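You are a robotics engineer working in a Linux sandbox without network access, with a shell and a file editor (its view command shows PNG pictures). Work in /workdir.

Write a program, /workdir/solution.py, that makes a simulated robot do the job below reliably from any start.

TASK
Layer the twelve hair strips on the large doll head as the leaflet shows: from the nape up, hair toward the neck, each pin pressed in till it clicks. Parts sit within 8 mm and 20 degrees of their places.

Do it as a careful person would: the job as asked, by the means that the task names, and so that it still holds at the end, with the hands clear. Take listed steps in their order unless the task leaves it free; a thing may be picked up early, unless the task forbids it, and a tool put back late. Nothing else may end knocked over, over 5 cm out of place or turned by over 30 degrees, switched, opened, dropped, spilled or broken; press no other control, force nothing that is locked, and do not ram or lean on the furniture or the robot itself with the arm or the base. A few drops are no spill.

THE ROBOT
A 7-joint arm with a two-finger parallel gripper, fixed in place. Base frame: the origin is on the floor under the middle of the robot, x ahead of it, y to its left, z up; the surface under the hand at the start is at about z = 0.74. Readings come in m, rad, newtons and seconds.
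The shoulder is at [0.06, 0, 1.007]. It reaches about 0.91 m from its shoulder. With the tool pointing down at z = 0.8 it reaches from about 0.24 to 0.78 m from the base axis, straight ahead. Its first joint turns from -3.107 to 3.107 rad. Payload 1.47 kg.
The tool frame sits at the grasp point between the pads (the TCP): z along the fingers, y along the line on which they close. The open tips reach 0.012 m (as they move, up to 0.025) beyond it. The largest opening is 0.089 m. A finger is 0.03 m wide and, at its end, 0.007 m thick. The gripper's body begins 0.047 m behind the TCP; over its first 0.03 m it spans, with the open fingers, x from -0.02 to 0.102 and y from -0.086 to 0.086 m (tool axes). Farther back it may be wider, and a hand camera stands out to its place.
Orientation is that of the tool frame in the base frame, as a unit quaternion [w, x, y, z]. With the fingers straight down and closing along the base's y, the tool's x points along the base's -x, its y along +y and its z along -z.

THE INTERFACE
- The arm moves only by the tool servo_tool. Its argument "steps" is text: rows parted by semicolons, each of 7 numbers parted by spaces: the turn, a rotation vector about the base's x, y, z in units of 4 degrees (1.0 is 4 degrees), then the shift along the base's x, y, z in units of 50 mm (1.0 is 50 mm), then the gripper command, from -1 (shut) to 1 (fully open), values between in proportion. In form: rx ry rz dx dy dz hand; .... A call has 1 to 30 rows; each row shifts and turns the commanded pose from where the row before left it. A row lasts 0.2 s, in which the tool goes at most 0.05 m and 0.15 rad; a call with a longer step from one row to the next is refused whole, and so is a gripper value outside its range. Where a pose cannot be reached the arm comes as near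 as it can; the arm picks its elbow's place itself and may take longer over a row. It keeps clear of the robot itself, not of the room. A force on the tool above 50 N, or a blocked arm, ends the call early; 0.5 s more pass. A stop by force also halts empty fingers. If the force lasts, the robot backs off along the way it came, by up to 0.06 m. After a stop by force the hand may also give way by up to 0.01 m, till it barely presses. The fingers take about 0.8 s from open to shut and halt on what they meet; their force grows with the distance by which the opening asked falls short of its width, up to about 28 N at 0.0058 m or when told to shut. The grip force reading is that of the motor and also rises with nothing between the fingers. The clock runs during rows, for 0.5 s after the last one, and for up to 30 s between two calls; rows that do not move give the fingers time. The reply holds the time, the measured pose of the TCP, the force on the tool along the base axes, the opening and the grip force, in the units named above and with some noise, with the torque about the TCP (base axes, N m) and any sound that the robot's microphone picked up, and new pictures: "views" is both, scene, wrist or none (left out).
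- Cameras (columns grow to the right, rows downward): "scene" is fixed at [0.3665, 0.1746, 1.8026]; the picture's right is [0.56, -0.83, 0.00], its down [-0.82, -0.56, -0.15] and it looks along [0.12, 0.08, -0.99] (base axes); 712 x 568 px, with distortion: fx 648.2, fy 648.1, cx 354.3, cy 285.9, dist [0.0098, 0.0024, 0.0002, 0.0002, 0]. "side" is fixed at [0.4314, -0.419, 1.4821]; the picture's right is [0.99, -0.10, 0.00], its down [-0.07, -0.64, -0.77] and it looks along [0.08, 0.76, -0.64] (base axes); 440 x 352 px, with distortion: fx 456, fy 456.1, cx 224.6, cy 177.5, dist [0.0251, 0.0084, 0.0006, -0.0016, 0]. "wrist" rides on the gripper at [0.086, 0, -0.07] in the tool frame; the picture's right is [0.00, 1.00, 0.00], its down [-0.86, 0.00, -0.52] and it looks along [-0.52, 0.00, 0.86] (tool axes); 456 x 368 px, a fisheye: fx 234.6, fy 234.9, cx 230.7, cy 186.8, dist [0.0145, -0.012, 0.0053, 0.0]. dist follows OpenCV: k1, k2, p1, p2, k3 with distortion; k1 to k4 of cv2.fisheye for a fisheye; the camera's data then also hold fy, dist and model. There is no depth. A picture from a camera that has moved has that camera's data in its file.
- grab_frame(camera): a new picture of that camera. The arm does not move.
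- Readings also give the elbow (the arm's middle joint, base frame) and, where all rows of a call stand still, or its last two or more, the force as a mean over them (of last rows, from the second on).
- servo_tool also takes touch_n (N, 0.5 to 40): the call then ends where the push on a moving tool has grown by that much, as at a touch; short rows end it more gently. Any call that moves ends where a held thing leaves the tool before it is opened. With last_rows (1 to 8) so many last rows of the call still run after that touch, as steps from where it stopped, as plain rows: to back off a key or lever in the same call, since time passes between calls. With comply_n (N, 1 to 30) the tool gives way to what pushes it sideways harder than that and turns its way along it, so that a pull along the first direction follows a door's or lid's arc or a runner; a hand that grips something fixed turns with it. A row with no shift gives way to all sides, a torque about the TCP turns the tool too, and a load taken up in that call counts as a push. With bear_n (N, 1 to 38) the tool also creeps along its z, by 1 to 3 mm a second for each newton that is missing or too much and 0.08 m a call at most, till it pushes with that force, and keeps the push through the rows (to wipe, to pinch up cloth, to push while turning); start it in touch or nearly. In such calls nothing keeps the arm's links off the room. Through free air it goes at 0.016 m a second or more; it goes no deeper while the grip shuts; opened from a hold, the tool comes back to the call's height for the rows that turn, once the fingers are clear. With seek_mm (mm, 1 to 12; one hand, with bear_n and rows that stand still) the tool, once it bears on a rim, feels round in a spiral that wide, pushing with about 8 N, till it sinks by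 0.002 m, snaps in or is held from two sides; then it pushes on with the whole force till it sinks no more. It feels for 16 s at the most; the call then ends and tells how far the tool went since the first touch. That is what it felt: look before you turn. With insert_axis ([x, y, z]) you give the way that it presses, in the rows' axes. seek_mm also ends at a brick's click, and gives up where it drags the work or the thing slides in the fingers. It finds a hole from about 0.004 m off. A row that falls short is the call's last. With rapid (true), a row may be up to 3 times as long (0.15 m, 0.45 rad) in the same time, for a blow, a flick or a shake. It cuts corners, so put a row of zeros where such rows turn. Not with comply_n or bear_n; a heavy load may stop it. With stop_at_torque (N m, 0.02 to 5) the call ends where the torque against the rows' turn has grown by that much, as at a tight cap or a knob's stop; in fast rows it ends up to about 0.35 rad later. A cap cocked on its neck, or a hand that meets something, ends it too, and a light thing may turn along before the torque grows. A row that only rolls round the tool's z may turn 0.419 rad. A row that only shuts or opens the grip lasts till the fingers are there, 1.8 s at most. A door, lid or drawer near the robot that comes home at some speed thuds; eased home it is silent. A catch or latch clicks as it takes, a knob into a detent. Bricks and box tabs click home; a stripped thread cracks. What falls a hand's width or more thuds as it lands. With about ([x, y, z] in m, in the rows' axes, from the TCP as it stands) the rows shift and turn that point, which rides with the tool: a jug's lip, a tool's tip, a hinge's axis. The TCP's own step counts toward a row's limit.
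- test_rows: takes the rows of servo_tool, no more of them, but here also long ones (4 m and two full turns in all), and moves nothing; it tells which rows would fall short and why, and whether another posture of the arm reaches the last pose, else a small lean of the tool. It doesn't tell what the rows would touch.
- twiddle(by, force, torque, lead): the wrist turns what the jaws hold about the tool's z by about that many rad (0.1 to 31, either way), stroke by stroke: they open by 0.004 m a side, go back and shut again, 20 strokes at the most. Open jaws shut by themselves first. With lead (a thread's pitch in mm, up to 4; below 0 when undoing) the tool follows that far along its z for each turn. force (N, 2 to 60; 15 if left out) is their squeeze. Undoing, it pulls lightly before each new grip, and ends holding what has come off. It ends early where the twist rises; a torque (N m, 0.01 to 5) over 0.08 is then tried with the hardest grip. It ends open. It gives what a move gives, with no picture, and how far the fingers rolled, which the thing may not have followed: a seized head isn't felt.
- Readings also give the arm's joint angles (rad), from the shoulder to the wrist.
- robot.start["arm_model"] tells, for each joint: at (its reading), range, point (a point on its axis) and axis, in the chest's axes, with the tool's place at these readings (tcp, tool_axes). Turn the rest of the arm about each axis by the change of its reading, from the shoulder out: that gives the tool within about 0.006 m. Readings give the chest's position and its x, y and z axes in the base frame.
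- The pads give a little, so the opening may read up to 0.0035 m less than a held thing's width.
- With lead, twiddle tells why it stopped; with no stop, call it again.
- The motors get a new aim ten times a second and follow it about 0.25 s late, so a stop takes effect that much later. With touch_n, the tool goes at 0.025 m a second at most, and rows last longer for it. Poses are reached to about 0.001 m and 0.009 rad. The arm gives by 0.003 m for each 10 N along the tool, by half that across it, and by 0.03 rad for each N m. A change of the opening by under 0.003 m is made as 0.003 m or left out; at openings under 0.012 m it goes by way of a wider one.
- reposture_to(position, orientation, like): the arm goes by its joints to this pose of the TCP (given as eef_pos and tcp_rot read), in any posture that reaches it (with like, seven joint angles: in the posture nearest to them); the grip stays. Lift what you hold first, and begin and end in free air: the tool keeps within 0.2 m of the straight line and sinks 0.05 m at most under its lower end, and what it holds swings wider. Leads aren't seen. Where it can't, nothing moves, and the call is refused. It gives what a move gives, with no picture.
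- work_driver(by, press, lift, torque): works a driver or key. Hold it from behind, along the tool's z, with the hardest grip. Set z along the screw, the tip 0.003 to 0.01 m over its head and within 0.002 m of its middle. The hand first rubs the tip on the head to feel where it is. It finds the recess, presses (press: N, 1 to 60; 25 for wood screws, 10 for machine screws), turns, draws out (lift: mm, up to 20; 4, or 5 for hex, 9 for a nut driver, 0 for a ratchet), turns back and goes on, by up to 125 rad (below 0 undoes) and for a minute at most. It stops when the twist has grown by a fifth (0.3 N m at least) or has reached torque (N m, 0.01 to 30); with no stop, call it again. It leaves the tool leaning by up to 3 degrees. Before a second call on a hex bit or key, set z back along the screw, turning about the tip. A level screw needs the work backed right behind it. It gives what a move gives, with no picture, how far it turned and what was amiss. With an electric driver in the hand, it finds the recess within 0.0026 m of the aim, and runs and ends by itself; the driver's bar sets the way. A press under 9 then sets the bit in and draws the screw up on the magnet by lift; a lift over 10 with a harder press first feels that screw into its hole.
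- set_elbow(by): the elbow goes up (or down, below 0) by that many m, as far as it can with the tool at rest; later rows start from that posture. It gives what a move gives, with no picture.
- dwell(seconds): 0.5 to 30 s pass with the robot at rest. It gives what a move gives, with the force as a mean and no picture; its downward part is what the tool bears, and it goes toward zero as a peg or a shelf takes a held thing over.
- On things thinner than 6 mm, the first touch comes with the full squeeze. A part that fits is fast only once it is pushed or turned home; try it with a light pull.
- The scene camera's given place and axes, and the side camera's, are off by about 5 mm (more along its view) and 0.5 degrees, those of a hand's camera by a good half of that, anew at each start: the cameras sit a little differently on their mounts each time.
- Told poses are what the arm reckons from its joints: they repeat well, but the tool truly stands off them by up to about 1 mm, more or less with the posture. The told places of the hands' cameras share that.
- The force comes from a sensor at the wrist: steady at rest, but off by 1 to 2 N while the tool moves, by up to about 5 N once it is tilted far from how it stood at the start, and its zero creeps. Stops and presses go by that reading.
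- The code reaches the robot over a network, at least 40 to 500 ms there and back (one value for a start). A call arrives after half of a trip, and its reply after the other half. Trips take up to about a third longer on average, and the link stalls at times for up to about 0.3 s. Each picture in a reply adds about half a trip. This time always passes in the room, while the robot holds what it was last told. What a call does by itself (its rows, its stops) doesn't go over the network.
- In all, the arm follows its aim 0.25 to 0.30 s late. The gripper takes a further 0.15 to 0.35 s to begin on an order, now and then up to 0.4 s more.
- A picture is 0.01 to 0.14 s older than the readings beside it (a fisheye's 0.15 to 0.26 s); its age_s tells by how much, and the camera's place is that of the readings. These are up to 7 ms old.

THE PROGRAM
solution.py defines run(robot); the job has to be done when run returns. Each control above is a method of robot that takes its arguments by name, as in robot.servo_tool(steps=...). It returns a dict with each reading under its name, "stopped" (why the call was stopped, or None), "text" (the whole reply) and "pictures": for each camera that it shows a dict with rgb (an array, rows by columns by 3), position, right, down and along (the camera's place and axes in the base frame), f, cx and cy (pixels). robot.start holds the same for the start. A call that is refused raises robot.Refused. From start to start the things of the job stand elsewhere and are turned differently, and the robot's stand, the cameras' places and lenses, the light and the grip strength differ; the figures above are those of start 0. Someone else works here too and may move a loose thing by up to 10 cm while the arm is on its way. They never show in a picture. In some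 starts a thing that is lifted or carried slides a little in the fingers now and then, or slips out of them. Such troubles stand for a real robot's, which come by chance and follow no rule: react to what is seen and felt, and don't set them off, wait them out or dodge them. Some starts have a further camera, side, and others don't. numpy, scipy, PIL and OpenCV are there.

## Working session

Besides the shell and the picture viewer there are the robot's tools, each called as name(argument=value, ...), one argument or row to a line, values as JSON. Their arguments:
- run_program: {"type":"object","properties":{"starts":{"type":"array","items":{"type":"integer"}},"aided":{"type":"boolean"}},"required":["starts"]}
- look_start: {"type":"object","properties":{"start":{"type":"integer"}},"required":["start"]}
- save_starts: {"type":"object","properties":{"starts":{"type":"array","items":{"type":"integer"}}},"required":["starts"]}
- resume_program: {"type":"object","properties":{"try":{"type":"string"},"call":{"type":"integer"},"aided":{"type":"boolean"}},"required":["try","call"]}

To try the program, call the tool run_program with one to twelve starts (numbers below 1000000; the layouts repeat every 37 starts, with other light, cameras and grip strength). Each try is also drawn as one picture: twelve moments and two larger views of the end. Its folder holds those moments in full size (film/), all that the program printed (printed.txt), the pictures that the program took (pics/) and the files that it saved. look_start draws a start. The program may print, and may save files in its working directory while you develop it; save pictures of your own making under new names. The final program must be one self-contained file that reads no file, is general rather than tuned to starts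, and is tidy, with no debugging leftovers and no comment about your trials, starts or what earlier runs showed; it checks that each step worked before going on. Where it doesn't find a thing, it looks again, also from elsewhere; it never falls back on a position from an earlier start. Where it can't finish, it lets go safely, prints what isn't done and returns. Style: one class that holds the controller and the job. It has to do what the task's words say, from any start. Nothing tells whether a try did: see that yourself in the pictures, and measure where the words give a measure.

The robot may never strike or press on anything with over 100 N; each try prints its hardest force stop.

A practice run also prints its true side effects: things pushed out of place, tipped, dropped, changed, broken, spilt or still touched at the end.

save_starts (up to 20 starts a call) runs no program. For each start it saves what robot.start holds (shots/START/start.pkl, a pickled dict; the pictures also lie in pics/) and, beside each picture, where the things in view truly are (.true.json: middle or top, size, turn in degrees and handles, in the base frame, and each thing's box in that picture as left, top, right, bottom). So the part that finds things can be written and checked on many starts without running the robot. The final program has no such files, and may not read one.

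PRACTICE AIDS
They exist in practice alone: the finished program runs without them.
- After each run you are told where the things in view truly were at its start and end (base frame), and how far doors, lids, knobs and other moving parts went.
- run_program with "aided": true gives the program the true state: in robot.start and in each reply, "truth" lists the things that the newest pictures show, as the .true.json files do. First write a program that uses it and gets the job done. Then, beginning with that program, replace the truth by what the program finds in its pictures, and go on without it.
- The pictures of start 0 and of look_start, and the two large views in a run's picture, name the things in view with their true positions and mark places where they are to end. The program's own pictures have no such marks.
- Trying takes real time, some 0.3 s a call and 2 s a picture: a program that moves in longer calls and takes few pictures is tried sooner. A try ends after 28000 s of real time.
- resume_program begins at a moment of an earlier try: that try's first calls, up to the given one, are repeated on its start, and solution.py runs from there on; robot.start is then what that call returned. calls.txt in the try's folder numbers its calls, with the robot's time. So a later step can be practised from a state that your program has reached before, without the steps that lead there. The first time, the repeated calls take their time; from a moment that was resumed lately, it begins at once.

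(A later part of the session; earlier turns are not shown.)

run_program(
  starts=[1,27,18,28,11,10],
)

```text
start 1: the program ran to its end; ended at 2385 s after 1456 calls; force stops 1, the hardest at 50 N; side effects: none; picture: runs/012_start1/film.png
truly, at the start (base frame, m): pinned hair strip middle [0.483, 0.571, 0.751], turned -158.0 degrees; pinned hair strip middle [0.549, 0.516, 0.744], turned 61.0 degrees; pinned hair strip middle [0.449, 0.501, 0.748], turned -82.0 degrees; pinned hair strip middle [0.245, 0.475, 0.744], turned 130.0 degrees; pinned hair strip middle [0.329, 0.537, 0.744], turned 174.0 degrees; pinned hair strip middle [0.267, 0.352, 0.744], turned 67.0 degrees; pinned hair strip middle [0.65, 0.321, 0.75], turned 156.0 degrees; pinned hair strip middle [0.437, 0.248, 0.744], turned 75.0 degrees; pinned hair strip middle [0.416, 0.181, 0.744], turned 35.0 degrees; pinned hair strip middle [0.518, 0.166, 0.744], turned 107.0 degrees; pinned hair strip middle [0.593, 0.426, 0.744], turned 175.0 degrees; pinned hair strip middle [0.538, 0.363, 0.744], turned 162.0 degrees; doll eye box middle [0.187, 0.499, 0.748], turned 39.0 degrees; teal mailer right front ear middle [0.046, 0.631, 0.741], turned to -0.0 degrees (shut 90.0, open 0.0); lace card middle [0.264, 0.578, 0.748], turned 48.0 degrees; teal mailer right inner wall middle [0.179, 0.634, 0.741], turned to 0.0 degrees (shut 90.0, open 0.0)
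truly, at the end (base frame, m): pinned hair strip middle [0.412, 0.337, 0.889], turned -43.0 degrees; pinned hair strip middle [0.38, 0.347, 0.869], turned -54.0 degrees; pinned hair strip middle [0.471, 0.344, 0.882], turned -32.0 degrees; pinned hair strip middle [0.421, 0.306, 0.869], turned -36.0 degrees; pinned hair strip middle [0.426, 0.352, 0.895], turned -45.0 degrees; pinned hair strip middle [0.436, 0.317, 0.881], turned -36.0 degrees; pinned hair strip middle [0.55, 0.418, 0.751], turned 119.0 degrees; pinned hair strip middle [0.437, 0.248, 0.744], turned 75.0 degrees; pinned hair strip middle [0.399, 0.325, 0.876], turned -45.0 degrees; pinned hair strip middle [0.403, 0.379, 0.886], turned -55.0 degrees; pinned hair strip middle [0.39, 0.362, 0.881], turned -55.0 degrees; pinned hair strip middle [0.453, 0.33, 0.886], turned -34.0 degrees; leaflet middle [0.67, 0.597, 0.873], turned -45.0 degrees; lace card middle [0.264, 0.578, 0.748], turned 48.0 degrees; doll eye box middle [0.187, 0.499, 0.748], turned 39.0 degrees; doll hairbrush middle [0.354, 0.665, 0.748], turned 43.0 degrees
truly, parts that move: teal mailer right front ear turns from 90 (shut) to 0 (open) degrees: -0 at the start, -0 to -0 on the way, -0 at the end; teal mailer right inner wall turns from 90 (shut) to 0 (open) degrees: 0 at the start, 0 to 0 on the way, 0 at the end; teal mailer right wall top turns from 90 (shut) to 0 (open) degrees: 0 at the start, 0 to 0 on the way, 0 at the end
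the tries ran out
seated 10 cpu 278

start 27: the program ran to its end; ended at 1123 s after 598 calls; force stops 0; side effects: none; picture: runs/012_start27/film.png
truly, at the start (base frame, m): pinned hair strip middle [0.199, 0.583, 0.748], turned -15.0 degrees; pinned hair strip middle [0.251, 0.656, 0.744], turned 29.0 degrees; pinned hair strip middle [0.212, 0.371, 0.748], turned -37.0 degrees; pinned hair strip middle [0.231, 0.514, 0.744], turned -11.0 degrees; pinned hair strip middle [0.106, 0.582, 0.748], turned 35.0 degrees; pinned hair strip middle [0.091, 0.657, 0.744], turned -176.0 degrees; pinned hair strip middle [0.482, 0.411, 0.751], turned -66.0 degrees; pinned hair strip middle [0.291, 0.585, 0.744], turned -65.0 degrees; pinned hair strip middle [0.374, 0.351, 0.744], turned 88.0 degrees; pinned hair strip middle [0.498, 0.495, 0.751], turned -54.0 degrees; pinned hair strip middle [0.329, 0.658, 0.744], turned 167.0 degrees; pinned hair strip middle [0.36, 0.57, 0.744], turned 68.0 degrees
truly, at the end (base frame, m): pinned hair strip middle [0.199, 0.583, 0.748], turned -15.0 degrees; pinned hair strip middle [0.273, 0.414, 0.869], turned -10.0 degrees; pinned hair strip middle [0.212, 0.371, 0.748], turned -37.0 degrees; pinned hair strip middle [0.34, 0.476, 0.883], turned 11.0 degrees; pinned hair strip middle [0.337, 0.453, 0.886], turned 10.0 degrees; pinned hair strip middle [0.334, 0.432, 0.881], turned 9.0 degrees; pinned hair strip middle [0.331, 0.414, 0.869], turned 10.0 degrees; pinned hair strip middle [0.302, 0.429, 0.889], turned 0.0 degrees; pinned hair strip middle [0.302, 0.412, 0.876], turned -1.0 degrees; pinned hair strip middle [0.302, 0.45, 0.895], turned -1.0 degrees; pinned hair strip middle [0.27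, 0.432, 0.881], turned -8.0 degrees; pinned hair strip middle [0.268, 0.453, 0.886], turned -9.0 degrees; leaflet middle [0.302, 0.796, 0.873], turned 0.0 degrees; cracked eye middle [0.64, 0.45, 0.757], turned 0.0 degrees; lace card middle [0.028, 0.495, 0.748], turned 93.0 degrees; doll hairbrush middle [0.03, 0.621, 0.748], turned 88.0 degrees
truly, parts that move: teal mailer right inner wall turns from 90 (shut) to 0 (open) degrees: 0 at the start, 0 to 0 on the way, 0 at the end; teal mailer right lid wing turns from 90 (shut) to 0 (open) degrees: 0 at the start, 0 to 0 on the way, 0 at the end; teal mailer right wall top turns from 90 (shut) to 0 (open) degrees: 0 at the start, 0 to 0 on the way, 0 at the end
the tries ran out
seated 10 cpu 243

start 18: the program ran to its end; ended at 2722 s after 1472 calls; force stops 5, the hardest at 59 N; side effects: none; picture: runs/012_start18/film.png
truly, at the start (base frame, m): pinned hair strip middle [0.745, 0.459, 0.744], turned 31.0 degrees; pinned hair strip middle [0.572, 0.457, 0.744], turned 51.0 degrees; pinned hair strip middle [0.483, 0.292, 0.75], turned 59.0 degrees; pinned hair strip middle [0.691, 0.189, 0.744], turned 41.0 degrees; pinned hair strip middle [0.623, 0.341, 0.748], turned -129.0 degrees; pinned hair strip middle [0.494, 0.382, 0.748], turned 158.0 degrees; pinned hair strip middle [0.463, 0.095, 0.744], turned 3.0 degrees; pinned hair strip middle [0.488, 0.192, 0.748], turned 118.0 degrees; pinned hair strip middle [0.79, 0.289, 0.744], turned -142.0 degrees; pinned hair strip middle [0.762, 0.025, 0.74], turned -93.0 degrees; pinned hair strip middle [0.707, 0.267, 0.744], turned -42.0 degrees; pinned hair strip middle [0.791, 0.162, 0.748], turned -12.0 degrees; cracked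 eye middle [0.6, -0.09, 0.757], turned -90.0 degrees; face plate middle [0.655, -0.215, 0.818], turned -90.0 degrees; blue eye middle [0.664, -0.197, 0.804], turned -90.0 degrees; blue eye middle [0.664, -0.233, 0.804], turned -90.0 degrees
truly, at the end (base frame, m): pinned hair strip middle [0.626, 0.211, 0.882], turned -78.0 degrees; pinned hair strip middle [0.562, 0.248, 0.876], turned -89.0 degrees; pinned hair strip middle [0.603, 0.214, 0.886], turned -80.0 degrees; pinned hair strip middle [0.579, 0.248, 0.889], turned -90.0 degrees; pinned hair strip middle [0.623, 0.248, 0.895], turned -91.0 degrees; pinned hair strip middle [0.582, 0.216, 0.881], turned -81.0 degrees; pinned hair strip middle [0.564, 0.219, 0.869], turned -80.0 degrees; pinned hair strip middle [0.582, 0.28, 0.881], turned -98.0 degrees; pinned hair strip middle [0.603, 0.259, 0.896], turned -123.0 degrees; pinned hair strip middle [0.564, 0.281, 0.869], turned -109.0 degrees; pinned hair strip middle [0.707, 0.267, 0.744], turned -42.0 degrees; pinned hair strip middle [0.603, 0.284, 0.886], turned -103.0 degrees; leaflet middle [0.946, 0.248, 0.873], turned -90.0 degrees; lace card middle [0.645, 0.522, 0.748], turned 3.0 degrees; doll eye box middle [0.535, 0.52, 0.748], turned -6.0 degrees; doll hairbrush middle [0.771, 0.52, 0.748], turned -2.0 degrees
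truly, parts that move: teal mailer right inner wall turns from 90 (shut) to 0 (open) degrees: 0 at the start, 0 to 0 on the way, 0 at the end; teal mailer right wall top turns from 90 (shut) to 0 (open) degrees: 0 at the start, 0 to 0 on the way, 0 at the end; teal mailer right front ear turns from 90 (shut) to 0 (open) degrees: -0 at the start, -0 to -0 on the way, -0 at the end
the tries ran out
seated 11 cpu 344

start 28: the program ran to its end; ended at 2363 s after 1402 calls; force stops 2, the hardest at 54 N; side effects: none; picture: runs/012_start28/film.png
truly, at the start (base frame, m): pinned hair strip middle [0.493, 0.416, 0.748], turned -59.0 degrees; pinned hair strip middle [0.45, 0.359, 0.744], turned -15.0 degrees; pinned hair strip middle [0.426, 0.516, 0.744], turned 133.0 degrees; pinned hair strip middle [0.536, 0.33, 0.744], turned 49.0 degrees; pinned hair strip middle [0.569, 0.435, 0.744], turned -110.0 degrees; pinned hair strip middle [0.313, 0.302, 0.756], turned -135.0 degrees; pinned hair strip middle [0.24, 0.285, 0.744], turned 26.0 degrees; pinned hair strip middle [0.369, 0.275, 0.751], turned 116.0 degrees; pinned hair strip middle [0.462, 0.128, 0.744], turned 52.0 degrees; pinned hair strip middle [0.603, 0.298, 0.744], turned 174.0 degrees; pinned hair strip middle [0.533, 0.186, 0.744], turned 143.0 degrees; pinned hair strip middle [0.672, 0.339, 0.744], turned -136.0 degrees; doll eye box middle [0.223, 0.392, 0.748], turned 39.0 degrees; teal mailer right front ear middle [0.081, 0.524, 0.741], turned to -0.0 degrees (shut 90.0, open 0.0); teal mailer right inner wall middle [0.214, 0.528, 0.741], turned to 0.0 degrees (shut 90.0, open 0.0); teal mailer right wall top middle [0.187, 0.556, 0.741], turned to 0.0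 degrees (shut 90.0, open 0.0)
truly, at the end (base frame, m): pinned hair strip middle [0.461, 0.246, 0.895], turned -45.0 degrees; pinned hair strip middle [0.463, 0.327, 0.751], turned -73.0 degrees; pinned hair strip middle [0.447, 0.232, 0.889], turned -45.0 degrees; pinned hair strip middle [0.488, 0.224, 0.886], turned -34.0 degrees; pinned hair strip middle [0.471, 0.211, 0.881], turned -36.0 degrees; pinned hair strip middle [0.314, 0.303, 0.756], turned -137.0 degrees; pinned hair strip middle [0.456, 0.2, 0.869], turned -36.0 degrees; pinned hair strip middle [0.559, 0.376, 0.751], turned -167.0 degrees; pinned hair strip middle [0.434, 0.219, 0.876], turned -46.0 degrees; pinned hair strip middle [0.415, 0.241, 0.869], turned -55.0 degrees; pinned hair strip middle [0.439, 0.273, 0.886], turned -55.0 degrees; pinned hair strip middle [0.426, 0.256, 0.881], turned -55.0 degrees; leaflet middle [0.705, 0.491, 0.873], turned -45.0 degrees; lace card middle [0.299, 0.472, 0.748], turned 48.0 degrees; doll eye box middle [0.223, 0.392, 0.748], turned 39.0 degrees; doll hairbrush middle [0.39, 0.559, 0.748], turned 43.0 degrees
truly, parts that move: teal mailer right front ear turns from 90 (shut) to 0 (open) degrees: -0 at the start, -0 to -0 on the way, -0 at the end; teal mailer right inner wall turns from 90 (shut) to 0 (open) degrees: 0 at the start, 0 to 0 on the way, 0 at the end; teal mailer right wall top turns from 90 (shut) to 0 (open) degrees: 0 at the start, 0 to 0 on the way, 0 at the end
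the tries ran out
seated 9 cpu 271

start 11: the program ran to its end; ended at 2698 s after 1491 calls; force stops 1, the hardest at 62 N; side effects: none; picture: runs/012_start11/film.png
truly, at the start (base frame, m): pinned hair strip middle [0.235, 0.608, 0.751], turned 0.0 degrees; pinned hair strip middle [0.385, 0.591, 0.744], turned -178.0 degrees; pinned hair strip middle [0.43, 0.506, 0.744], turned -58.0 degrees; pinned hair strip middle [0.375, 0.366, 0.744], turned 2.0 degrees; pinned hair strip middle [0.533, 0.341, 0.744], turned -23.0 degrees; pinned hair strip middle [0.543, 0.457, 0.744], turned -9.0 degrees; pinned hair strip middle [0.592, 0.291, 0.751], turned 169.0 degrees; pinned hair strip middle [0.511, 0.529, 0.744], turned -101.0 degrees; pinned hair strip middle [0.491, 0.588, 0.744], turned -180.0 degrees; pinned hair strip middle [0.409, 0.287, 0.75], turned 138.0 degrees; pinned hair strip middle [0.674, 0.44, 0.744], turned -107.0 degrees; pinned hair strip middle [0.641, 0.557, 0.751], turned -66.0 degrees
truly, at the end (base frame, m): pinned hair strip middle [0.407, 0.597, 0.751], turned 51.0 degrees; pinned hair strip middle [0.452, 0.379, 0.889], turned 0.0 degrees; pinned hair strip middle [0.43, 0.504, 0.744], turned -61.0 degrees; pinned hair strip middle [0.375, 0.366, 0.744], turned 2.0 degrees; pinned hair strip middle [0.533, 0.341, 0.744], turned -23.0 degrees; pinned hair strip middle [0.543, 0.457, 0.744], turned -9.0 degrees; pinned hair strip middle [0.481, 0.364, 0.869], turned 9.0 degrees; pinned hair strip middle [0.423, 0.364, 0.869], turned -10.0 degrees; pinned hair strip middle [0.491, 0.588, 0.744], turned -180.0 degrees; pinned hair strip middle [0.484, 0.382, 0.881], turned 8.0 degrees; pinned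 hair strip middle [0.451, 0.361, 0.876], turned -2.0 degrees; pinned hair strip middle [0.641, 0.557, 0.751], turned -66.0 degrees; leaflet middle [0.451, 0.754, 0.873], turned 0.0 degrees; lace card middle [0.178, 0.445, 0.748], turned 93.0 degrees; doll eye box middle [0.18, 0.335, 0.748], turned 84.0 degrees; doll hairbrush middle [0.18, 0.571, 0.748], turned 88.0 degrees
truly, parts that move: teal mailer right inner wall turns from 90 (shut) to 0 (open) degrees: 0 at the start, 0 to 0 on the way, 0 at the end; teal mailer right wall top turns from 90 (shut) to 0 (open) degrees: 0 at the start, 0 to 0 on the way, 0 at the end; teal mailer right back ear turns from 90 (shut) to 0 (open) degrees: 0 at the start, 0 to 0 on the way, 0 at the end; teal mailer right lid wing turns from 90 (shut) to 0 (open) degrees: 0 at the start, 0 to 0 on the way, 0 at the end
the tries ran out
seated 5 cpu 270

start 10: the program ran to its end; ended at 1066 s after 668 calls; force stops 1, the hardest at 50 N; side effects: none; picture: runs/012_start10/film.png
truly, at the start (base frame, m): pinned hair strip middle [0.607, 0.378, 0.744], turned -136.0 degrees; pinned hair strip middle [0.442, 0.46, 0.744], turned 43.0 degrees; pinned hair strip middle [0.55, 0.341, 0.744], turned -81.0 degrees; pinned hair strip middle [0.392, 0.159, 0.748], turned -170.0 degrees; pinned hair strip middle [0.415, 0.261, 0.744], turned -44.0 degrees; pinned hair strip middle [0.317, 0.218, 0.744], turned 90.0 degrees; pinned hair strip middle [0.67, 0.325, 0.744], turned 75.0 degrees; pinned hair strip middle [0.503, 0.105, 0.744], turned -158.0 degrees; pinned hair strip middle [0.72, 0.132, 0.744], turned -131.0 degrees; pinned hair strip middle [0.597, 0.053, 0.748], turned 149.0 degrees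; pinned hair strip middle [0.586, 0.257, 0.744], turned 84.0 degrees; pinned hair strip middle [0.75, 0.261, 0.756], turned 45.0 degrees; doll eye box middle [0.258, 0.357, 0.748], turned 39.0 degrees; teal mailer right front ear middle [0.117, 0.489, 0.741], turned to -0.0 degrees (shut 90.0, open 0.0); lace card middle [0.334, 0.436, 0.748], turned 48.0 degrees; teal mailer right inner wall middle [0.25, 0.493, 0.741], turned to 0.0 degrees (shut 90.0, open 0.0)
truly, at the end (base frame, m): pinned hair strip middle [0.47, 0.183, 0.876], turned -44.0 degrees; pinned hair strip middle [0.461, 0.221, 0.881], turned -54.0 degrees; pinned hair strip middle [0.506, 0.175, 0.881], turned -36.0 degrees; pinned hair strip middle [0.488, 0.256, 0.882], turned -58.0 degrees; pinned hair strip middle [0.512, 0.226, 0.895], turned -45.0 degrees; pinned hair strip middle [0.491, 0.165, 0.87], turned -37.0 degrees; pinned hair strip middle [0.482, 0.196, 0.889], turned -45.0 degrees; pinned hair strip middle [0.541, 0.203, 0.882], turned -33.0 degrees; pinned hair strip middle [0.45, 0.206, 0.869], turned -55.0 degrees; pinned hair strip middle [0.46, 0.285, 0.751], turned 26.0 degrees; pinned hair strip middle [0.497, 0.211, 0.895], turned -45.0 degrees; pinned hair strip middle [0.523, 0.189, 0.886], turned -35.0 degrees; leaflet middle [0.741, 0.455, 0.873], turned -45.0 degrees; lace card middle [0.334, 0.436, 0.748], turned 48.0 degrees; doll eye box middle [0.258, 0.357, 0.748], turned 39.0 degrees; doll hairbrush middle [0.425, 0.524, 0.748], turned 43.0 degrees
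truly, parts that move: teal mailer right front ear turns from 90 (shut) to 0 (open) degrees: -0 at the start, -0 to -0 on the way, -0 at the end; teal mailer right inner wall turns from 90 (shut) to 0 (open) degrees: 0 at the start, 0 to 0 on the way, 0 at the end; teal mailer right wall top turns from 90 (shut) to 0 (open) degrees: 0 at the start, 0 to 0 on the way, 0 at the end
seated 12 cpu 122
```

```bash
cd /workdir && cut -c1-170 runs/012_start10/notes.txt | grep -v "in hand \[" | head -150
```

```text
32/24 station [0.503, 0.2181, 0.7396] 45.17
32/24 search 11 0
64/34 inspect 2 23.1 <316.0 217.7 743.6 y91 t18> <316.5 217.3 743.2 y91 t18>
64/34 PIN 0 at [-132, 132, 4] hair -44 tilt 18 fails 0 hand 18,2 cost 0.0 lean 0
75/39 grip pinning 18.0mm 17.8mm
89/50 in hand near [0.2mm 1.8mm]
91/51 touch 6.1mm [0.3 -0.1 0.2]
100/52    STOP stopped in row 3: it sank and bears again, or is held from two sides; the commanded pose is now the measured one [-1.4 -3.2 6.6] 17.8mm
100/52 seek -1.2mm ['the tool went since the first touch: [-0.001, 0.0006, -0.0011]']
100/52 press -1.2mm [2.2 -0.4 7.5] heard: snap
122/67 inspect 2 20.6 <606.1 378.2 743.4 y-137 t18> <605.5 377.7 743.3 y-137 t18>
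122/67 PIN 1 at [186, 40, 4] hair 88 tilt 18 fails 0 hand 25,1 cost 0.2 lean 7
136/75 grip pinning 18.0mm 17.8mm
147/83 in hand near [1.3mm -0.3mm]
150/84 touch 5.4mm [-0.1 -0.7 -0.2]
167/85 seek -0.4mm ['the tool went since the first touch: [-0.0001, 0.0012, -0.0003]']
170/87 press -2.1mm [3.6 1.5 14.4] heard: snap
192/101 inspect 2 24.4 <720.4 132.9 743.3 y-131 t18> <719.8 133.0 743.2 y-131 t18>
192/101 PIN 2 at [93, -214, 4] hair 94 tilt 18 fails 0 hand 25,0 cost 0.2 lean 7
205/108 grip pinning 18.0mm 17.8mm
220/121 in hand near [1.3mm 0.5mm]
222/122 touch 5.4mm [-67.8mm -0.8 0.1]
240/123 seek -0.3mm ['the tool went since the first touch: [0.0002, 0.0011, -0.0005]']
241/124 press -0.8mm [-9.9 2.1 15.3] heard: snap
262/138 inspect 2 19.7 <549.9 341.8 743.4 y-81 t18> <549.6 341.4 743.2 y-81 t18>
262/138 PIN 3 at [121, 54, 4] hair 144 tilt 18 fails 0 hand 18,1 cost 0.0 lean 0
277/146 grip pinning 18.0mm 17.8mm
287/154 in hand near [1.8mm 1.5mm]
290/155 touch 3.0mm [-0.7 -2.7 -1.4]
299/163 press -2.9mm [6.0 -21.8mm 15.9] heard: snap
316/177 inspect 2 20.9 <669.5 326.1 743.3 y76 t18> <669.2 325.6 743.2 y76 t18>
316/177 PIN 4 at [194, -42, 4] hair -59 tilt 18 fails 0 hand 11,-0 cost 0.3 lean -7
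328/183 grip pinning 18.0mm 17.8mm
339/192 in hand near [0.5mm 0.8mm]
342/193 touch 0.3mm [-70.1mm 70.2mm 0.8]
348/198 press -2.0mm [3.1 4.9 15.5] heard: snap
365/210 inspect 2 24.1 <441.5 461.1 743.3 y44 t18> <441.3 460.1 743.2 y43 t18>
365/210 PIN 5 at [129, 215, 4] hair -91 tilt 18 fails 0 hand 39,-0 cost 1.2 lean 21
376/216 grip pinning 18.0mm 17.8mm
388/226 in hand near [1.3mm 0.1mm]
392/227 touch -0.3mm [70.9mm -0.1 0.8]
397/231 press -1.9mm [-1.7 4.4 14.2] heard: snap
418/247 inspect 2 31.3 <750.6 261.9 754.4 y45 t6> <750.3 261.6 753.8 y46 t5>
418/247 PIN 6 at [206, -145, 15] hair -90 tilt 6 fails 0 hand -0,6 cost 2.7 lean 0
432/254 grip pinning 18.0mm 18.5mm
439/260 in hand near [0.6mm 3.6mm]
442/261 touch 0.1mm [0.2 -0.1 0.4]
451/268 press -3.0mm [5.1 2.7 15.4] heard: snap
474/287 inspect 2 18.6 <584.9 257.9 743.3 y84 t18> <585.0 257.6 743.3 y83 t18>
474/287 CARRY at [86, -30, 4] hair -51 tilt 18 fails 0 hand -11,-0 cost 1.8 hair skew 0
482/291 grip hair 27.2mm 26.2mm
490/295 put <576.6 377.8 747.5 y105 t9> 0.0mm
504/306 inspect 2 24.8 <576.9 377.2 743.3 y105 t18> <576.6 377.8 747.5 y105 t9>
504/306 PIN 7 at [165, 60, 4] hair -30 tilt 18 fails 0 hand 18,0 cost 0.0 lean 0
517/315 grip pinning 18.0mm 17.8mm
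527/323 in hand near [1.0mm 3.1mm]
530/324 touch 3.8mm [-0.1 -0.1 0.1]
540/332 press -3.0mm [1.6 6.2 15.4] heard: snap
563/346 inspect 2 27.9 <595.3 54.1 747.0 y148 t46> <595.4 54.0 747.0 y147 t46>
563/346 PUSH at [-51, -181, 7] hair 11 tilt 46 fails 0 hand 0,-14 cost -3.3 z15 [12.0, -44.0]
580/352 push down -2.2mm
582/354 pushed [18.1mm -11.4mm 2.0mm] [-1.6 -1.1 3.7]
605/368 inspect 2 34.8 <600.0 54.3 747.0 y146 t46> <607.9 46.1 747.0 y148 t46>
605/368 CARRY at [-48, -184, 7] hair 11 tilt 46 fails 0 hand -1,-1 cost 3.4 length skew 0
615/372 grip length 46.0mm 46.5mm
630/381 put <619.6 314.0 748.1 y-45 t9> -0.4mm
649/394 inspect 2 21.5 <621.2 313.1 743.4 y-45 t18> <619.6 314.0 748.1 y-45 t9>
649/394 PIN 8 at [151, -17, 4] hair 180 tilt 18 fails 0 hand 18,-1 cost 0.0 lean 0
661/401 grip pinning 18.0mm 17.8mm
671/411 in hand near [2.0mm 4.1mm]
674/412 touch 4.9mm [0.7mm -1.3 0.5]
685/421 press -2.0mm [-2.6 1.5 15.5] heard: snap
707/438 inspect 2 22.5 <502.4 104.9 743.4 y-157 t18> <502.5 104.4 743.3 y-156 t18>
707/438 CARRY at [-81, -79, 4] hair 68 tilt 18 fails 0 hand 35,-1 cost 1.4 end skew 0
722/447 grip end 18.8mm 17.8mm
739/458 put <565.8 346.1 746.8 y-135 t9> -0.7mm
762/474 inspect 2 17.8 <567.2 345.5 743.3 y-136 t18> <565.8 346.1 746.8 y-135 t9>
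762/474 PIN 9 at [136, 44, 4] hair 88 tilt 18 fails 0 hand 32,0 cost 0.6 lean 14
776/482 grip pinning 18.0mm 17.8mm
792/494 in hand near [1.7mm 2.8mm]
796/495 touch -0.5mm [0.4 -0.9 0.5]
802/500 press -2.2mm [-0.3 -3.2 13.8] heard: snap
826/515 inspect 2 21.1 <414.8 261.2 743.6 y-45 t18> <414.7 261.6 743.3 y-44 t18>
826/515 PUSH at [-32, 93, 4] hair -180 tilt 18 fails 0 hand -28,-12 cost -2.2 z1 [-82.0, -22.0]
842/521 push down -2.0mm
848/523 pushed [-42.3mm -72.6mm 0.2mm] [0.1 0.0mm -0.1]
862/534 inspect 2 19.7 <363.5 212.4 743.3 y-73 t18> <385.2 210.3 743.6 y-45 t18>
862/534 PIN 10 at [-102, 95, 4] hair 152 tilt 18 fails 0 hand 32,0 cost 2.7 lean 14
876/540 grip pinning 18.0mm 17.8mm
885/547 in hand near [1.7mm 2.8mm]
888/548 touch -0.2mm [0.1 -0.4 0.2]
898/556 press -2.6mm [1.7 1.8 16.4] heard: snap
940/592 search 1 11
959/604 inspect 2 25.3 <391.6 159.0 746.9 y-168 t47> <407.7 173.0 790.2 y-5 t166>
959/604 CARRY at [-120, 37, 7] hair 58 tilt 47 fails 0 hand -17,1 cost 2.4 length skew 0
973/613 grip length 46.0mm 46.5mm
983/617    STOP the force on the tool passed its limit at 50 N (the readings are from after the stop); the commanded pose is now the measured one [-4.1 -4.1 1.8] 47.3mm
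983/617     heard: pop
983/617    swing False [0.5, -0.07, 0.03, 2.4, -0.04, 0.39, -1.21] [0.494, -0.131, 0.021, 2.423, 0.042, 0.539, -1.47]
983/617    go failed [0.598, 0.36, 0.802] [0.468, 0.234, 0.925] [0.494, -0.131, 0.021, 2.423, 0.042, 0.539, -1.47]
994/622 put <598.2 356.0 750.9 y-75 t9> 0.2mm
1008/633 inspect 2 19.0 <593.2 367.8 743.3 y-74 t18> <598.2 356.0 750.9 y-75 t9>
1008/633 PIN 11 at [170, 42, 4] hair 150 tilt 18 fails 0 hand 18,-0 cost 0.0 lean 0
1023/642 grip pinning 18.0mm 17.8mm
1033/650 in hand near [2.2mm 2.8mm]
1035/651 touch 12.5mm [-0.8 1.3 -1.4]
1048/652    STOP stopped in row 3: it sank and bears again, or is held from two sides; the commanded pose is now the measured one [-10.0mm 5.4 4.7] 17.8mm
1048/652     heard: thud, thud
1048/652 seek -1.4mm ['the tool went since the first touch: [0.0014, -0.0086, -0.0107]']
1054/657 press -2.7mm [-2.3 1.8 11.5] heard: thud, thudheard: snap
```

```bash
cd /workdir && cut -c1-150 runs/012_start1/notes.txt | grep -v "in hand\| inspect 2 [0-4]\|grip pinning 18.0mm 1[78]\| touch \| press " | head -170
```

```text
33/24 station [0.4321, 0.359, 0.74] 45.08
33/24 search 12 0
67/36 PIN 0 at [-50, 215, 4] hair -5 tilt 18 fails 0 hand 17,-2 cost 0.0 lean 0
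130/79 PIN 1 at [-137, -114, 4] hair -100 tilt 18 fails 0 hand 25,-0 cost 0.2 lean 7
184/111 PIN 2 at [193, 28, 4] hair -74 tilt 17 fails 0 hand 10,2 cost 0.4 lean -7
243/152 PIN 3 at [-123, 112, 4] hair -68 tilt 17 fails 0 hand 17,-2 cost 0.3 lean 0
297/189 PIN 4 at [186, 114, 11] hair 66 tilt 8 fails 0 hand -10,7 cost 1.5 lean -7
344/208 seek -0.7mm ['the tool went since the first touch: [0.0008, 0.0009, -0.0014]']
370/227 PIN 5 at [160, -67, 4] hair 40 tilt 18 fails 0 hand 18,-1 cost 0.9 lean 0
424/264 CARRY at [77, -72, 4] hair 27 tilt 18 fails 0 hand -17,3 cost 3.8 hair skew 14
433/268 grip hair 32.2mm 12.9mm
439/271 put <569.9 410.6 758.4 y165 t9> 10.5mm
452/281 CARRY at [131, -65, 11] hair 28 tilt 73 fails 0 hand -4,6 cost 5.5 length skew 14
471/291 grip length 46.7mm 46.8mm
486/298 put <548.5 454.5 763.4 y-45 t11> -0.6mm
509/313 PIN 6 at [154, -7, 4] hair 172 tilt 18 fails 0 hand 18,-2 cost 0.0 lean 0
574/357 CARRY at [53, 198, 4] hair 39 tilt 17 fails 0 hand -2,2 cost 3.4 end skew 0
588/365 grip end 18.8mm 17.9mm
603/374 put <570.0 411.8 747.8 y165 t9> 0.1mm
615/382 PIN 7 at [133, -61, 4] hair 30 tilt 18 fails 0 hand 18,-1 cost 0.0 lean 0
670/415 PUSH at [113, 89, 7] hair 146 tilt 45 fails 0 hand -14,0 cost -1.9 z1 [63.0, -17.0]
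691/423 push down -1.0mm
696/425 pushed [53.7mm 32.1mm 1.6mm] [0.2 -0.4 -0.5]
721/438 PUSH at [-77, -197, 4] hair -29 tilt 17 fails 0 hand 14,14 cost -2.1 z1 [43.0, -25.0]
739/444 push down -1.7mm
744/446 pushed [47.6mm 12.8mm -0.2mm] [0.1 -0.3 -0.4]
760/456 PIN 8 at [-36, -202, 4] hair -11 tilt 17 fails 0 hand 24,-3 cost 2.8 lean 7
824/498 PIN 9 at [165, 65, 4] hair 115 tilt 17 fails 0 hand 24,2 cost 0.1 lean 7
885/538 PUSH at [126, -180, 10] hair 15 tilt 58 fails 0 hand 0,0 cost -3.1 z15 [-0.0, -45.0]
904/546 push down -0.8mm
908/548 pushed [23.0mm -22.5mm 3.2mm] [-0.7 0.0mm 1.2]
928/564 CARRY at [131, -212, 11] hair 7 tilt 172 fails 0 hand -2,8 cost 11.5 length skew 0
943/573 grip length 46.0mm 8.4mm
962/584 put <486.0 496.9 764.4 y119 t120> 2.7mm
987/600 CARRY at [124, 40, 11] hair -161 tilt 172 fails 0 hand -5,-8 cost 13.0 length skew 0
1001/606 grip length 46.0mm 8.1mm
1014/615 put <570.0 412.1 764.2 y152 t112> 2.9mm
1036/628 CARRY at [124, -41, 12] hair 162 tilt 171 fails 0 hand -4,-8 cost 12.8 length skew 0
1047/634    STOP stopped in row 1: the force on the tool passed its limit at 50 N (the readings are from after the stop); the commanded pose is now th
1047/634 grip length 46.0mm 8.4mm
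1061/644 put <570.5 412.1 765.9 y153 t112> 4.6mm
1079/659 CARRY at [124, -43, 12] hair 172 tilt 172 fails 0 hand -5,8 cost 11.9 length skew 0
1093/667 grip length 46.0mm 8.4mm
1113/682 put <485.9 496.8 763.4 y118 t112> 2.1mm
1139/698 CARRY at [126, 37, 12] hair -173 tilt 172 fails 0 hand 2,8 cost 12.5 length skew 0
1153/706 grip length 46.0mm 8.4mm
1165/715 put <485.4 496.7 765.5 y119 t120> 3.8mm
1192/732 CARRY at [125, 40, 11] hair -179 tilt 172 fails 0 hand 2,8 cost 11.8 length skew 0
1205/740 grip length 46.0mm 8.4mm
1218/749 put <484.8 496.9 762.8 y120 t119> 1.0mm
1245/765 CARRY at [122, 42, 12] hair -170 tilt 172 fails 0 hand -4,-8 cost 12.6 length skew 0
1260/773 grip length 46.0mm 8.1mm
1271/781 put <569.5 412.2 763.2 y152 t112> 1.9mm
1298/798 PUSH at [121, -38, 12] hair 178 tilt 172 fails 0 hand 0,0 cost -0.3 z1 [8.0, -29.0]
1313/802 push down -0.9mm
1317/804 pushed [25.5mm -14.8mm -0.1mm] [-0.8 -0.1 -0.3]
1334/818 CARRY at [128, -58, 11] hair -162 tilt 172 fails 0 hand -2,8 cost 11.5 length skew 0
1344/824 grip length 46.0mm 8.4mm
1358/833 put <485.2 496.6 764.1 y119 t120> 2.4mm
1384/849 CARRY at [124, 44, 12] hair -171 tilt 172 fails 0 hand -5,-8 cost 11.7 length skew 0
1398/855 grip length 46.0mm 8.1mm
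1417/870 put <570.5 411.8 763.0 y152 t112> 1.7mm
1444/886 CARRY at [122, -42, 11] hair 165 tilt 172 fails 0 hand -6,8 cost 13.0 length skew 0
1462/896 grip length 46.0mm 14.0mm
1474/905 put <485.2 496.9 769.4 y118 t112> 7.9mm
1493/920 CARRY at [136, 42, 12] hair -135 tilt 172 fails 0 hand 3,8 cost 11.6 length skew 0
1507/928 grip length 46.0mm 8.4mm
1518/935 put <485.2 496.7 764.9 y120 t119> 3.2mm
1544/950 CARRY at [127, 38, 11] hair -168 tilt 172 fails 0 hand -6,8 cost 12.3 length skew 0
1553/954 grip length 46.0mm 8.4mm
1566/963 put <485.1 496.6 764.0 y118 t112> 2.7mm
1589/977 CARRY at [126, 36, 12] hair -164 tilt 172 fails 0 hand -5,8 cost 12.3 length skew 0
1598/981 grip length 46.0mm 8.4mm
1611/990 put <485.3 496.8 764.3 y118 t112> 2.9mm
1640/1008 CARRY at [126, 42, 11] hair -166 tilt 172 fails 0 hand -6,8 cost 12.3 length skew 0
1650/1013 grip length 46.0mm 8.4mm
1662/1020 put <485.3 497.1 764.8 y118 t112> 3.5mm
1683/1032 CARRY at [127, 41, 12] hair -170 tilt 171 fails 0 hand -4,-8 cost 11.4 length skew 0
1696/1038 grip length 46.0mm 12.3mm
1714/1051 put <570.1 412.6 768.4 y151 t112> 6.9mm
1732/1065 CARRY at [133, -42, 12] hair 140 tilt 171 fails 0 hand -4,-8 cost 11.3 length skew 0
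1745/1071 grip length 46.0mm 8.7mm
1759/1080 put <570.3 412.1 765.6 y152 t112> 4.3mm
1780/1096 CARRY at [127, -41, 12] hair 158 tilt 171 fails 0 hand -3,-8 cost 11.3 length skew 0
1797/1106 grip length 46.0mm 8.4mm
1813/1117 put <570.9 412.3 764.6 y152 t112> 3.2mm
1839/1133 CARRY at [127, -43, 12] hair 155 tilt 171 fails 0 hand -4,-8 cost 11.5 length skew 0
1849/1138 grip length 46.0mm 8.1mm
1864/1147 put <569.9 412.5 763.6 y152 t112> 2.2mm
1894/1166 inspect 2 inf None <569.9 412.5 763.6 y152 t112>
1900/1170 inspect 3 29.8 <541.4 425.4 751.3 y123 t172> <569.9 412.5 763.6 y152 t112>
1900/1170 PUSH at [124, -30, 11] hair 168 tilt 172 fails 0 hand 0,-14 cost -0.2 z1 [12.0, -22.0]
1919/1175 push down -1.7mm
1922/1177 pushed [23.5mm -6.1mm -0.1mm] [-0.6 -0.2 -0.6]
1939/1190 CARRY at [136, -39, 11] hair -167 tilt 173 fails 0 hand -1,7 cost 11.5 length skew 0
1947/1194    STOP stopped in row 1: the held thing left the tool; the commanded pose is now the measured one [-0.7 -0.3 0.3] 8.1mm
1947/1194 grip length 46.0mm 8.1mm
1962/1203 put <484.7 497.1 762.4 y120 t120> 0.7mm
1991/1219 CARRY at [121, 44, 11] hair -179 tilt 172 fails 0 hand 2,8 cost 12.1 length skew 0
2006/1228 grip length 46.0mm 8.1mm
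2019/1237 put <485.4 497.2 768.0 y119 t119> 6.2mm
2037/1250 PUSH at [122, 39, 12] hair -167 tilt 172 fails 0 hand 0,0 cost -0.2 z1 [9.0, 34.0]
2056/1257 push down 2.1mm
2060/1259 pushed [-16.7mm 30.1mm 0.4mm] [-0.7 0.0mm -0.2]
2078/1273 CARRY at [129, 56, 12] hair 155 tilt 171 fails 0 hand -4,-8 cost 11.5 length skew 0
2088/1277 grip length 46.0mm 8.4mm
2104/1288 put <569.8 413.1 764.0 y152 t112> 2.6mm
2130/1303 CARRY at [125, -39, 11] hair 168 tilt 172 fails 0 hand -6,8 cost 12.1 length skew 0
2146/1312 grip length 46.0mm 8.4mm
2160/1321 put <485.5 497.2 763.5 y118 t112> 2.2mm
2184/1335 CARRY at [128, 34, 12] hair -156 tilt 171 fails 0 hand -3,8 cost 11.9 length skew 0
2193/1339 grip length 46.0mm 8.4mm
2204/1346 put <485.3 496.9 764.4 y120 t119> 2.6mm
2235/1364 CARRY at [125, 39, 12] hair -172 tilt 171 fails 0 hand -5,-8 cost 11.8 length skew 0
2250/1372 grip length 46.0mm 8.7mm
2255/1374    STOP stopped in row 2: the held thing left the tool; the commanded pose is now the measured one [-0.8 0.0mm -0.9] 0.0mm
2255/1374    go failed [0.58, 0.399, 0.799] [0.494, 0.485, 0.824] [0.86, 0.909, 0.017, 1.077, -0.103, 1.293, -1.595]
2290/1402 search 2 10
2305/1408 CARRY at [110, 41, 11] hair 168 tilt 173 fails 0 hand -7,-7 cost 12.7 length skew 0
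2316/1414 grip length 46.0mm 8.4mm
2332/1424 put <569.8 412.3 764.4 y152 t112> 3.0mm
2353/1436 CARRY at [125, -40, 12] hair 168 tilt 171 fails 0 hand -4,-8 cost 12.5 length skew 0
2364/1442 grip length 46.0mm 8.4mm
2375/1449 put <569.8 412.8 762.9 y152 t112> 1.6mm
```

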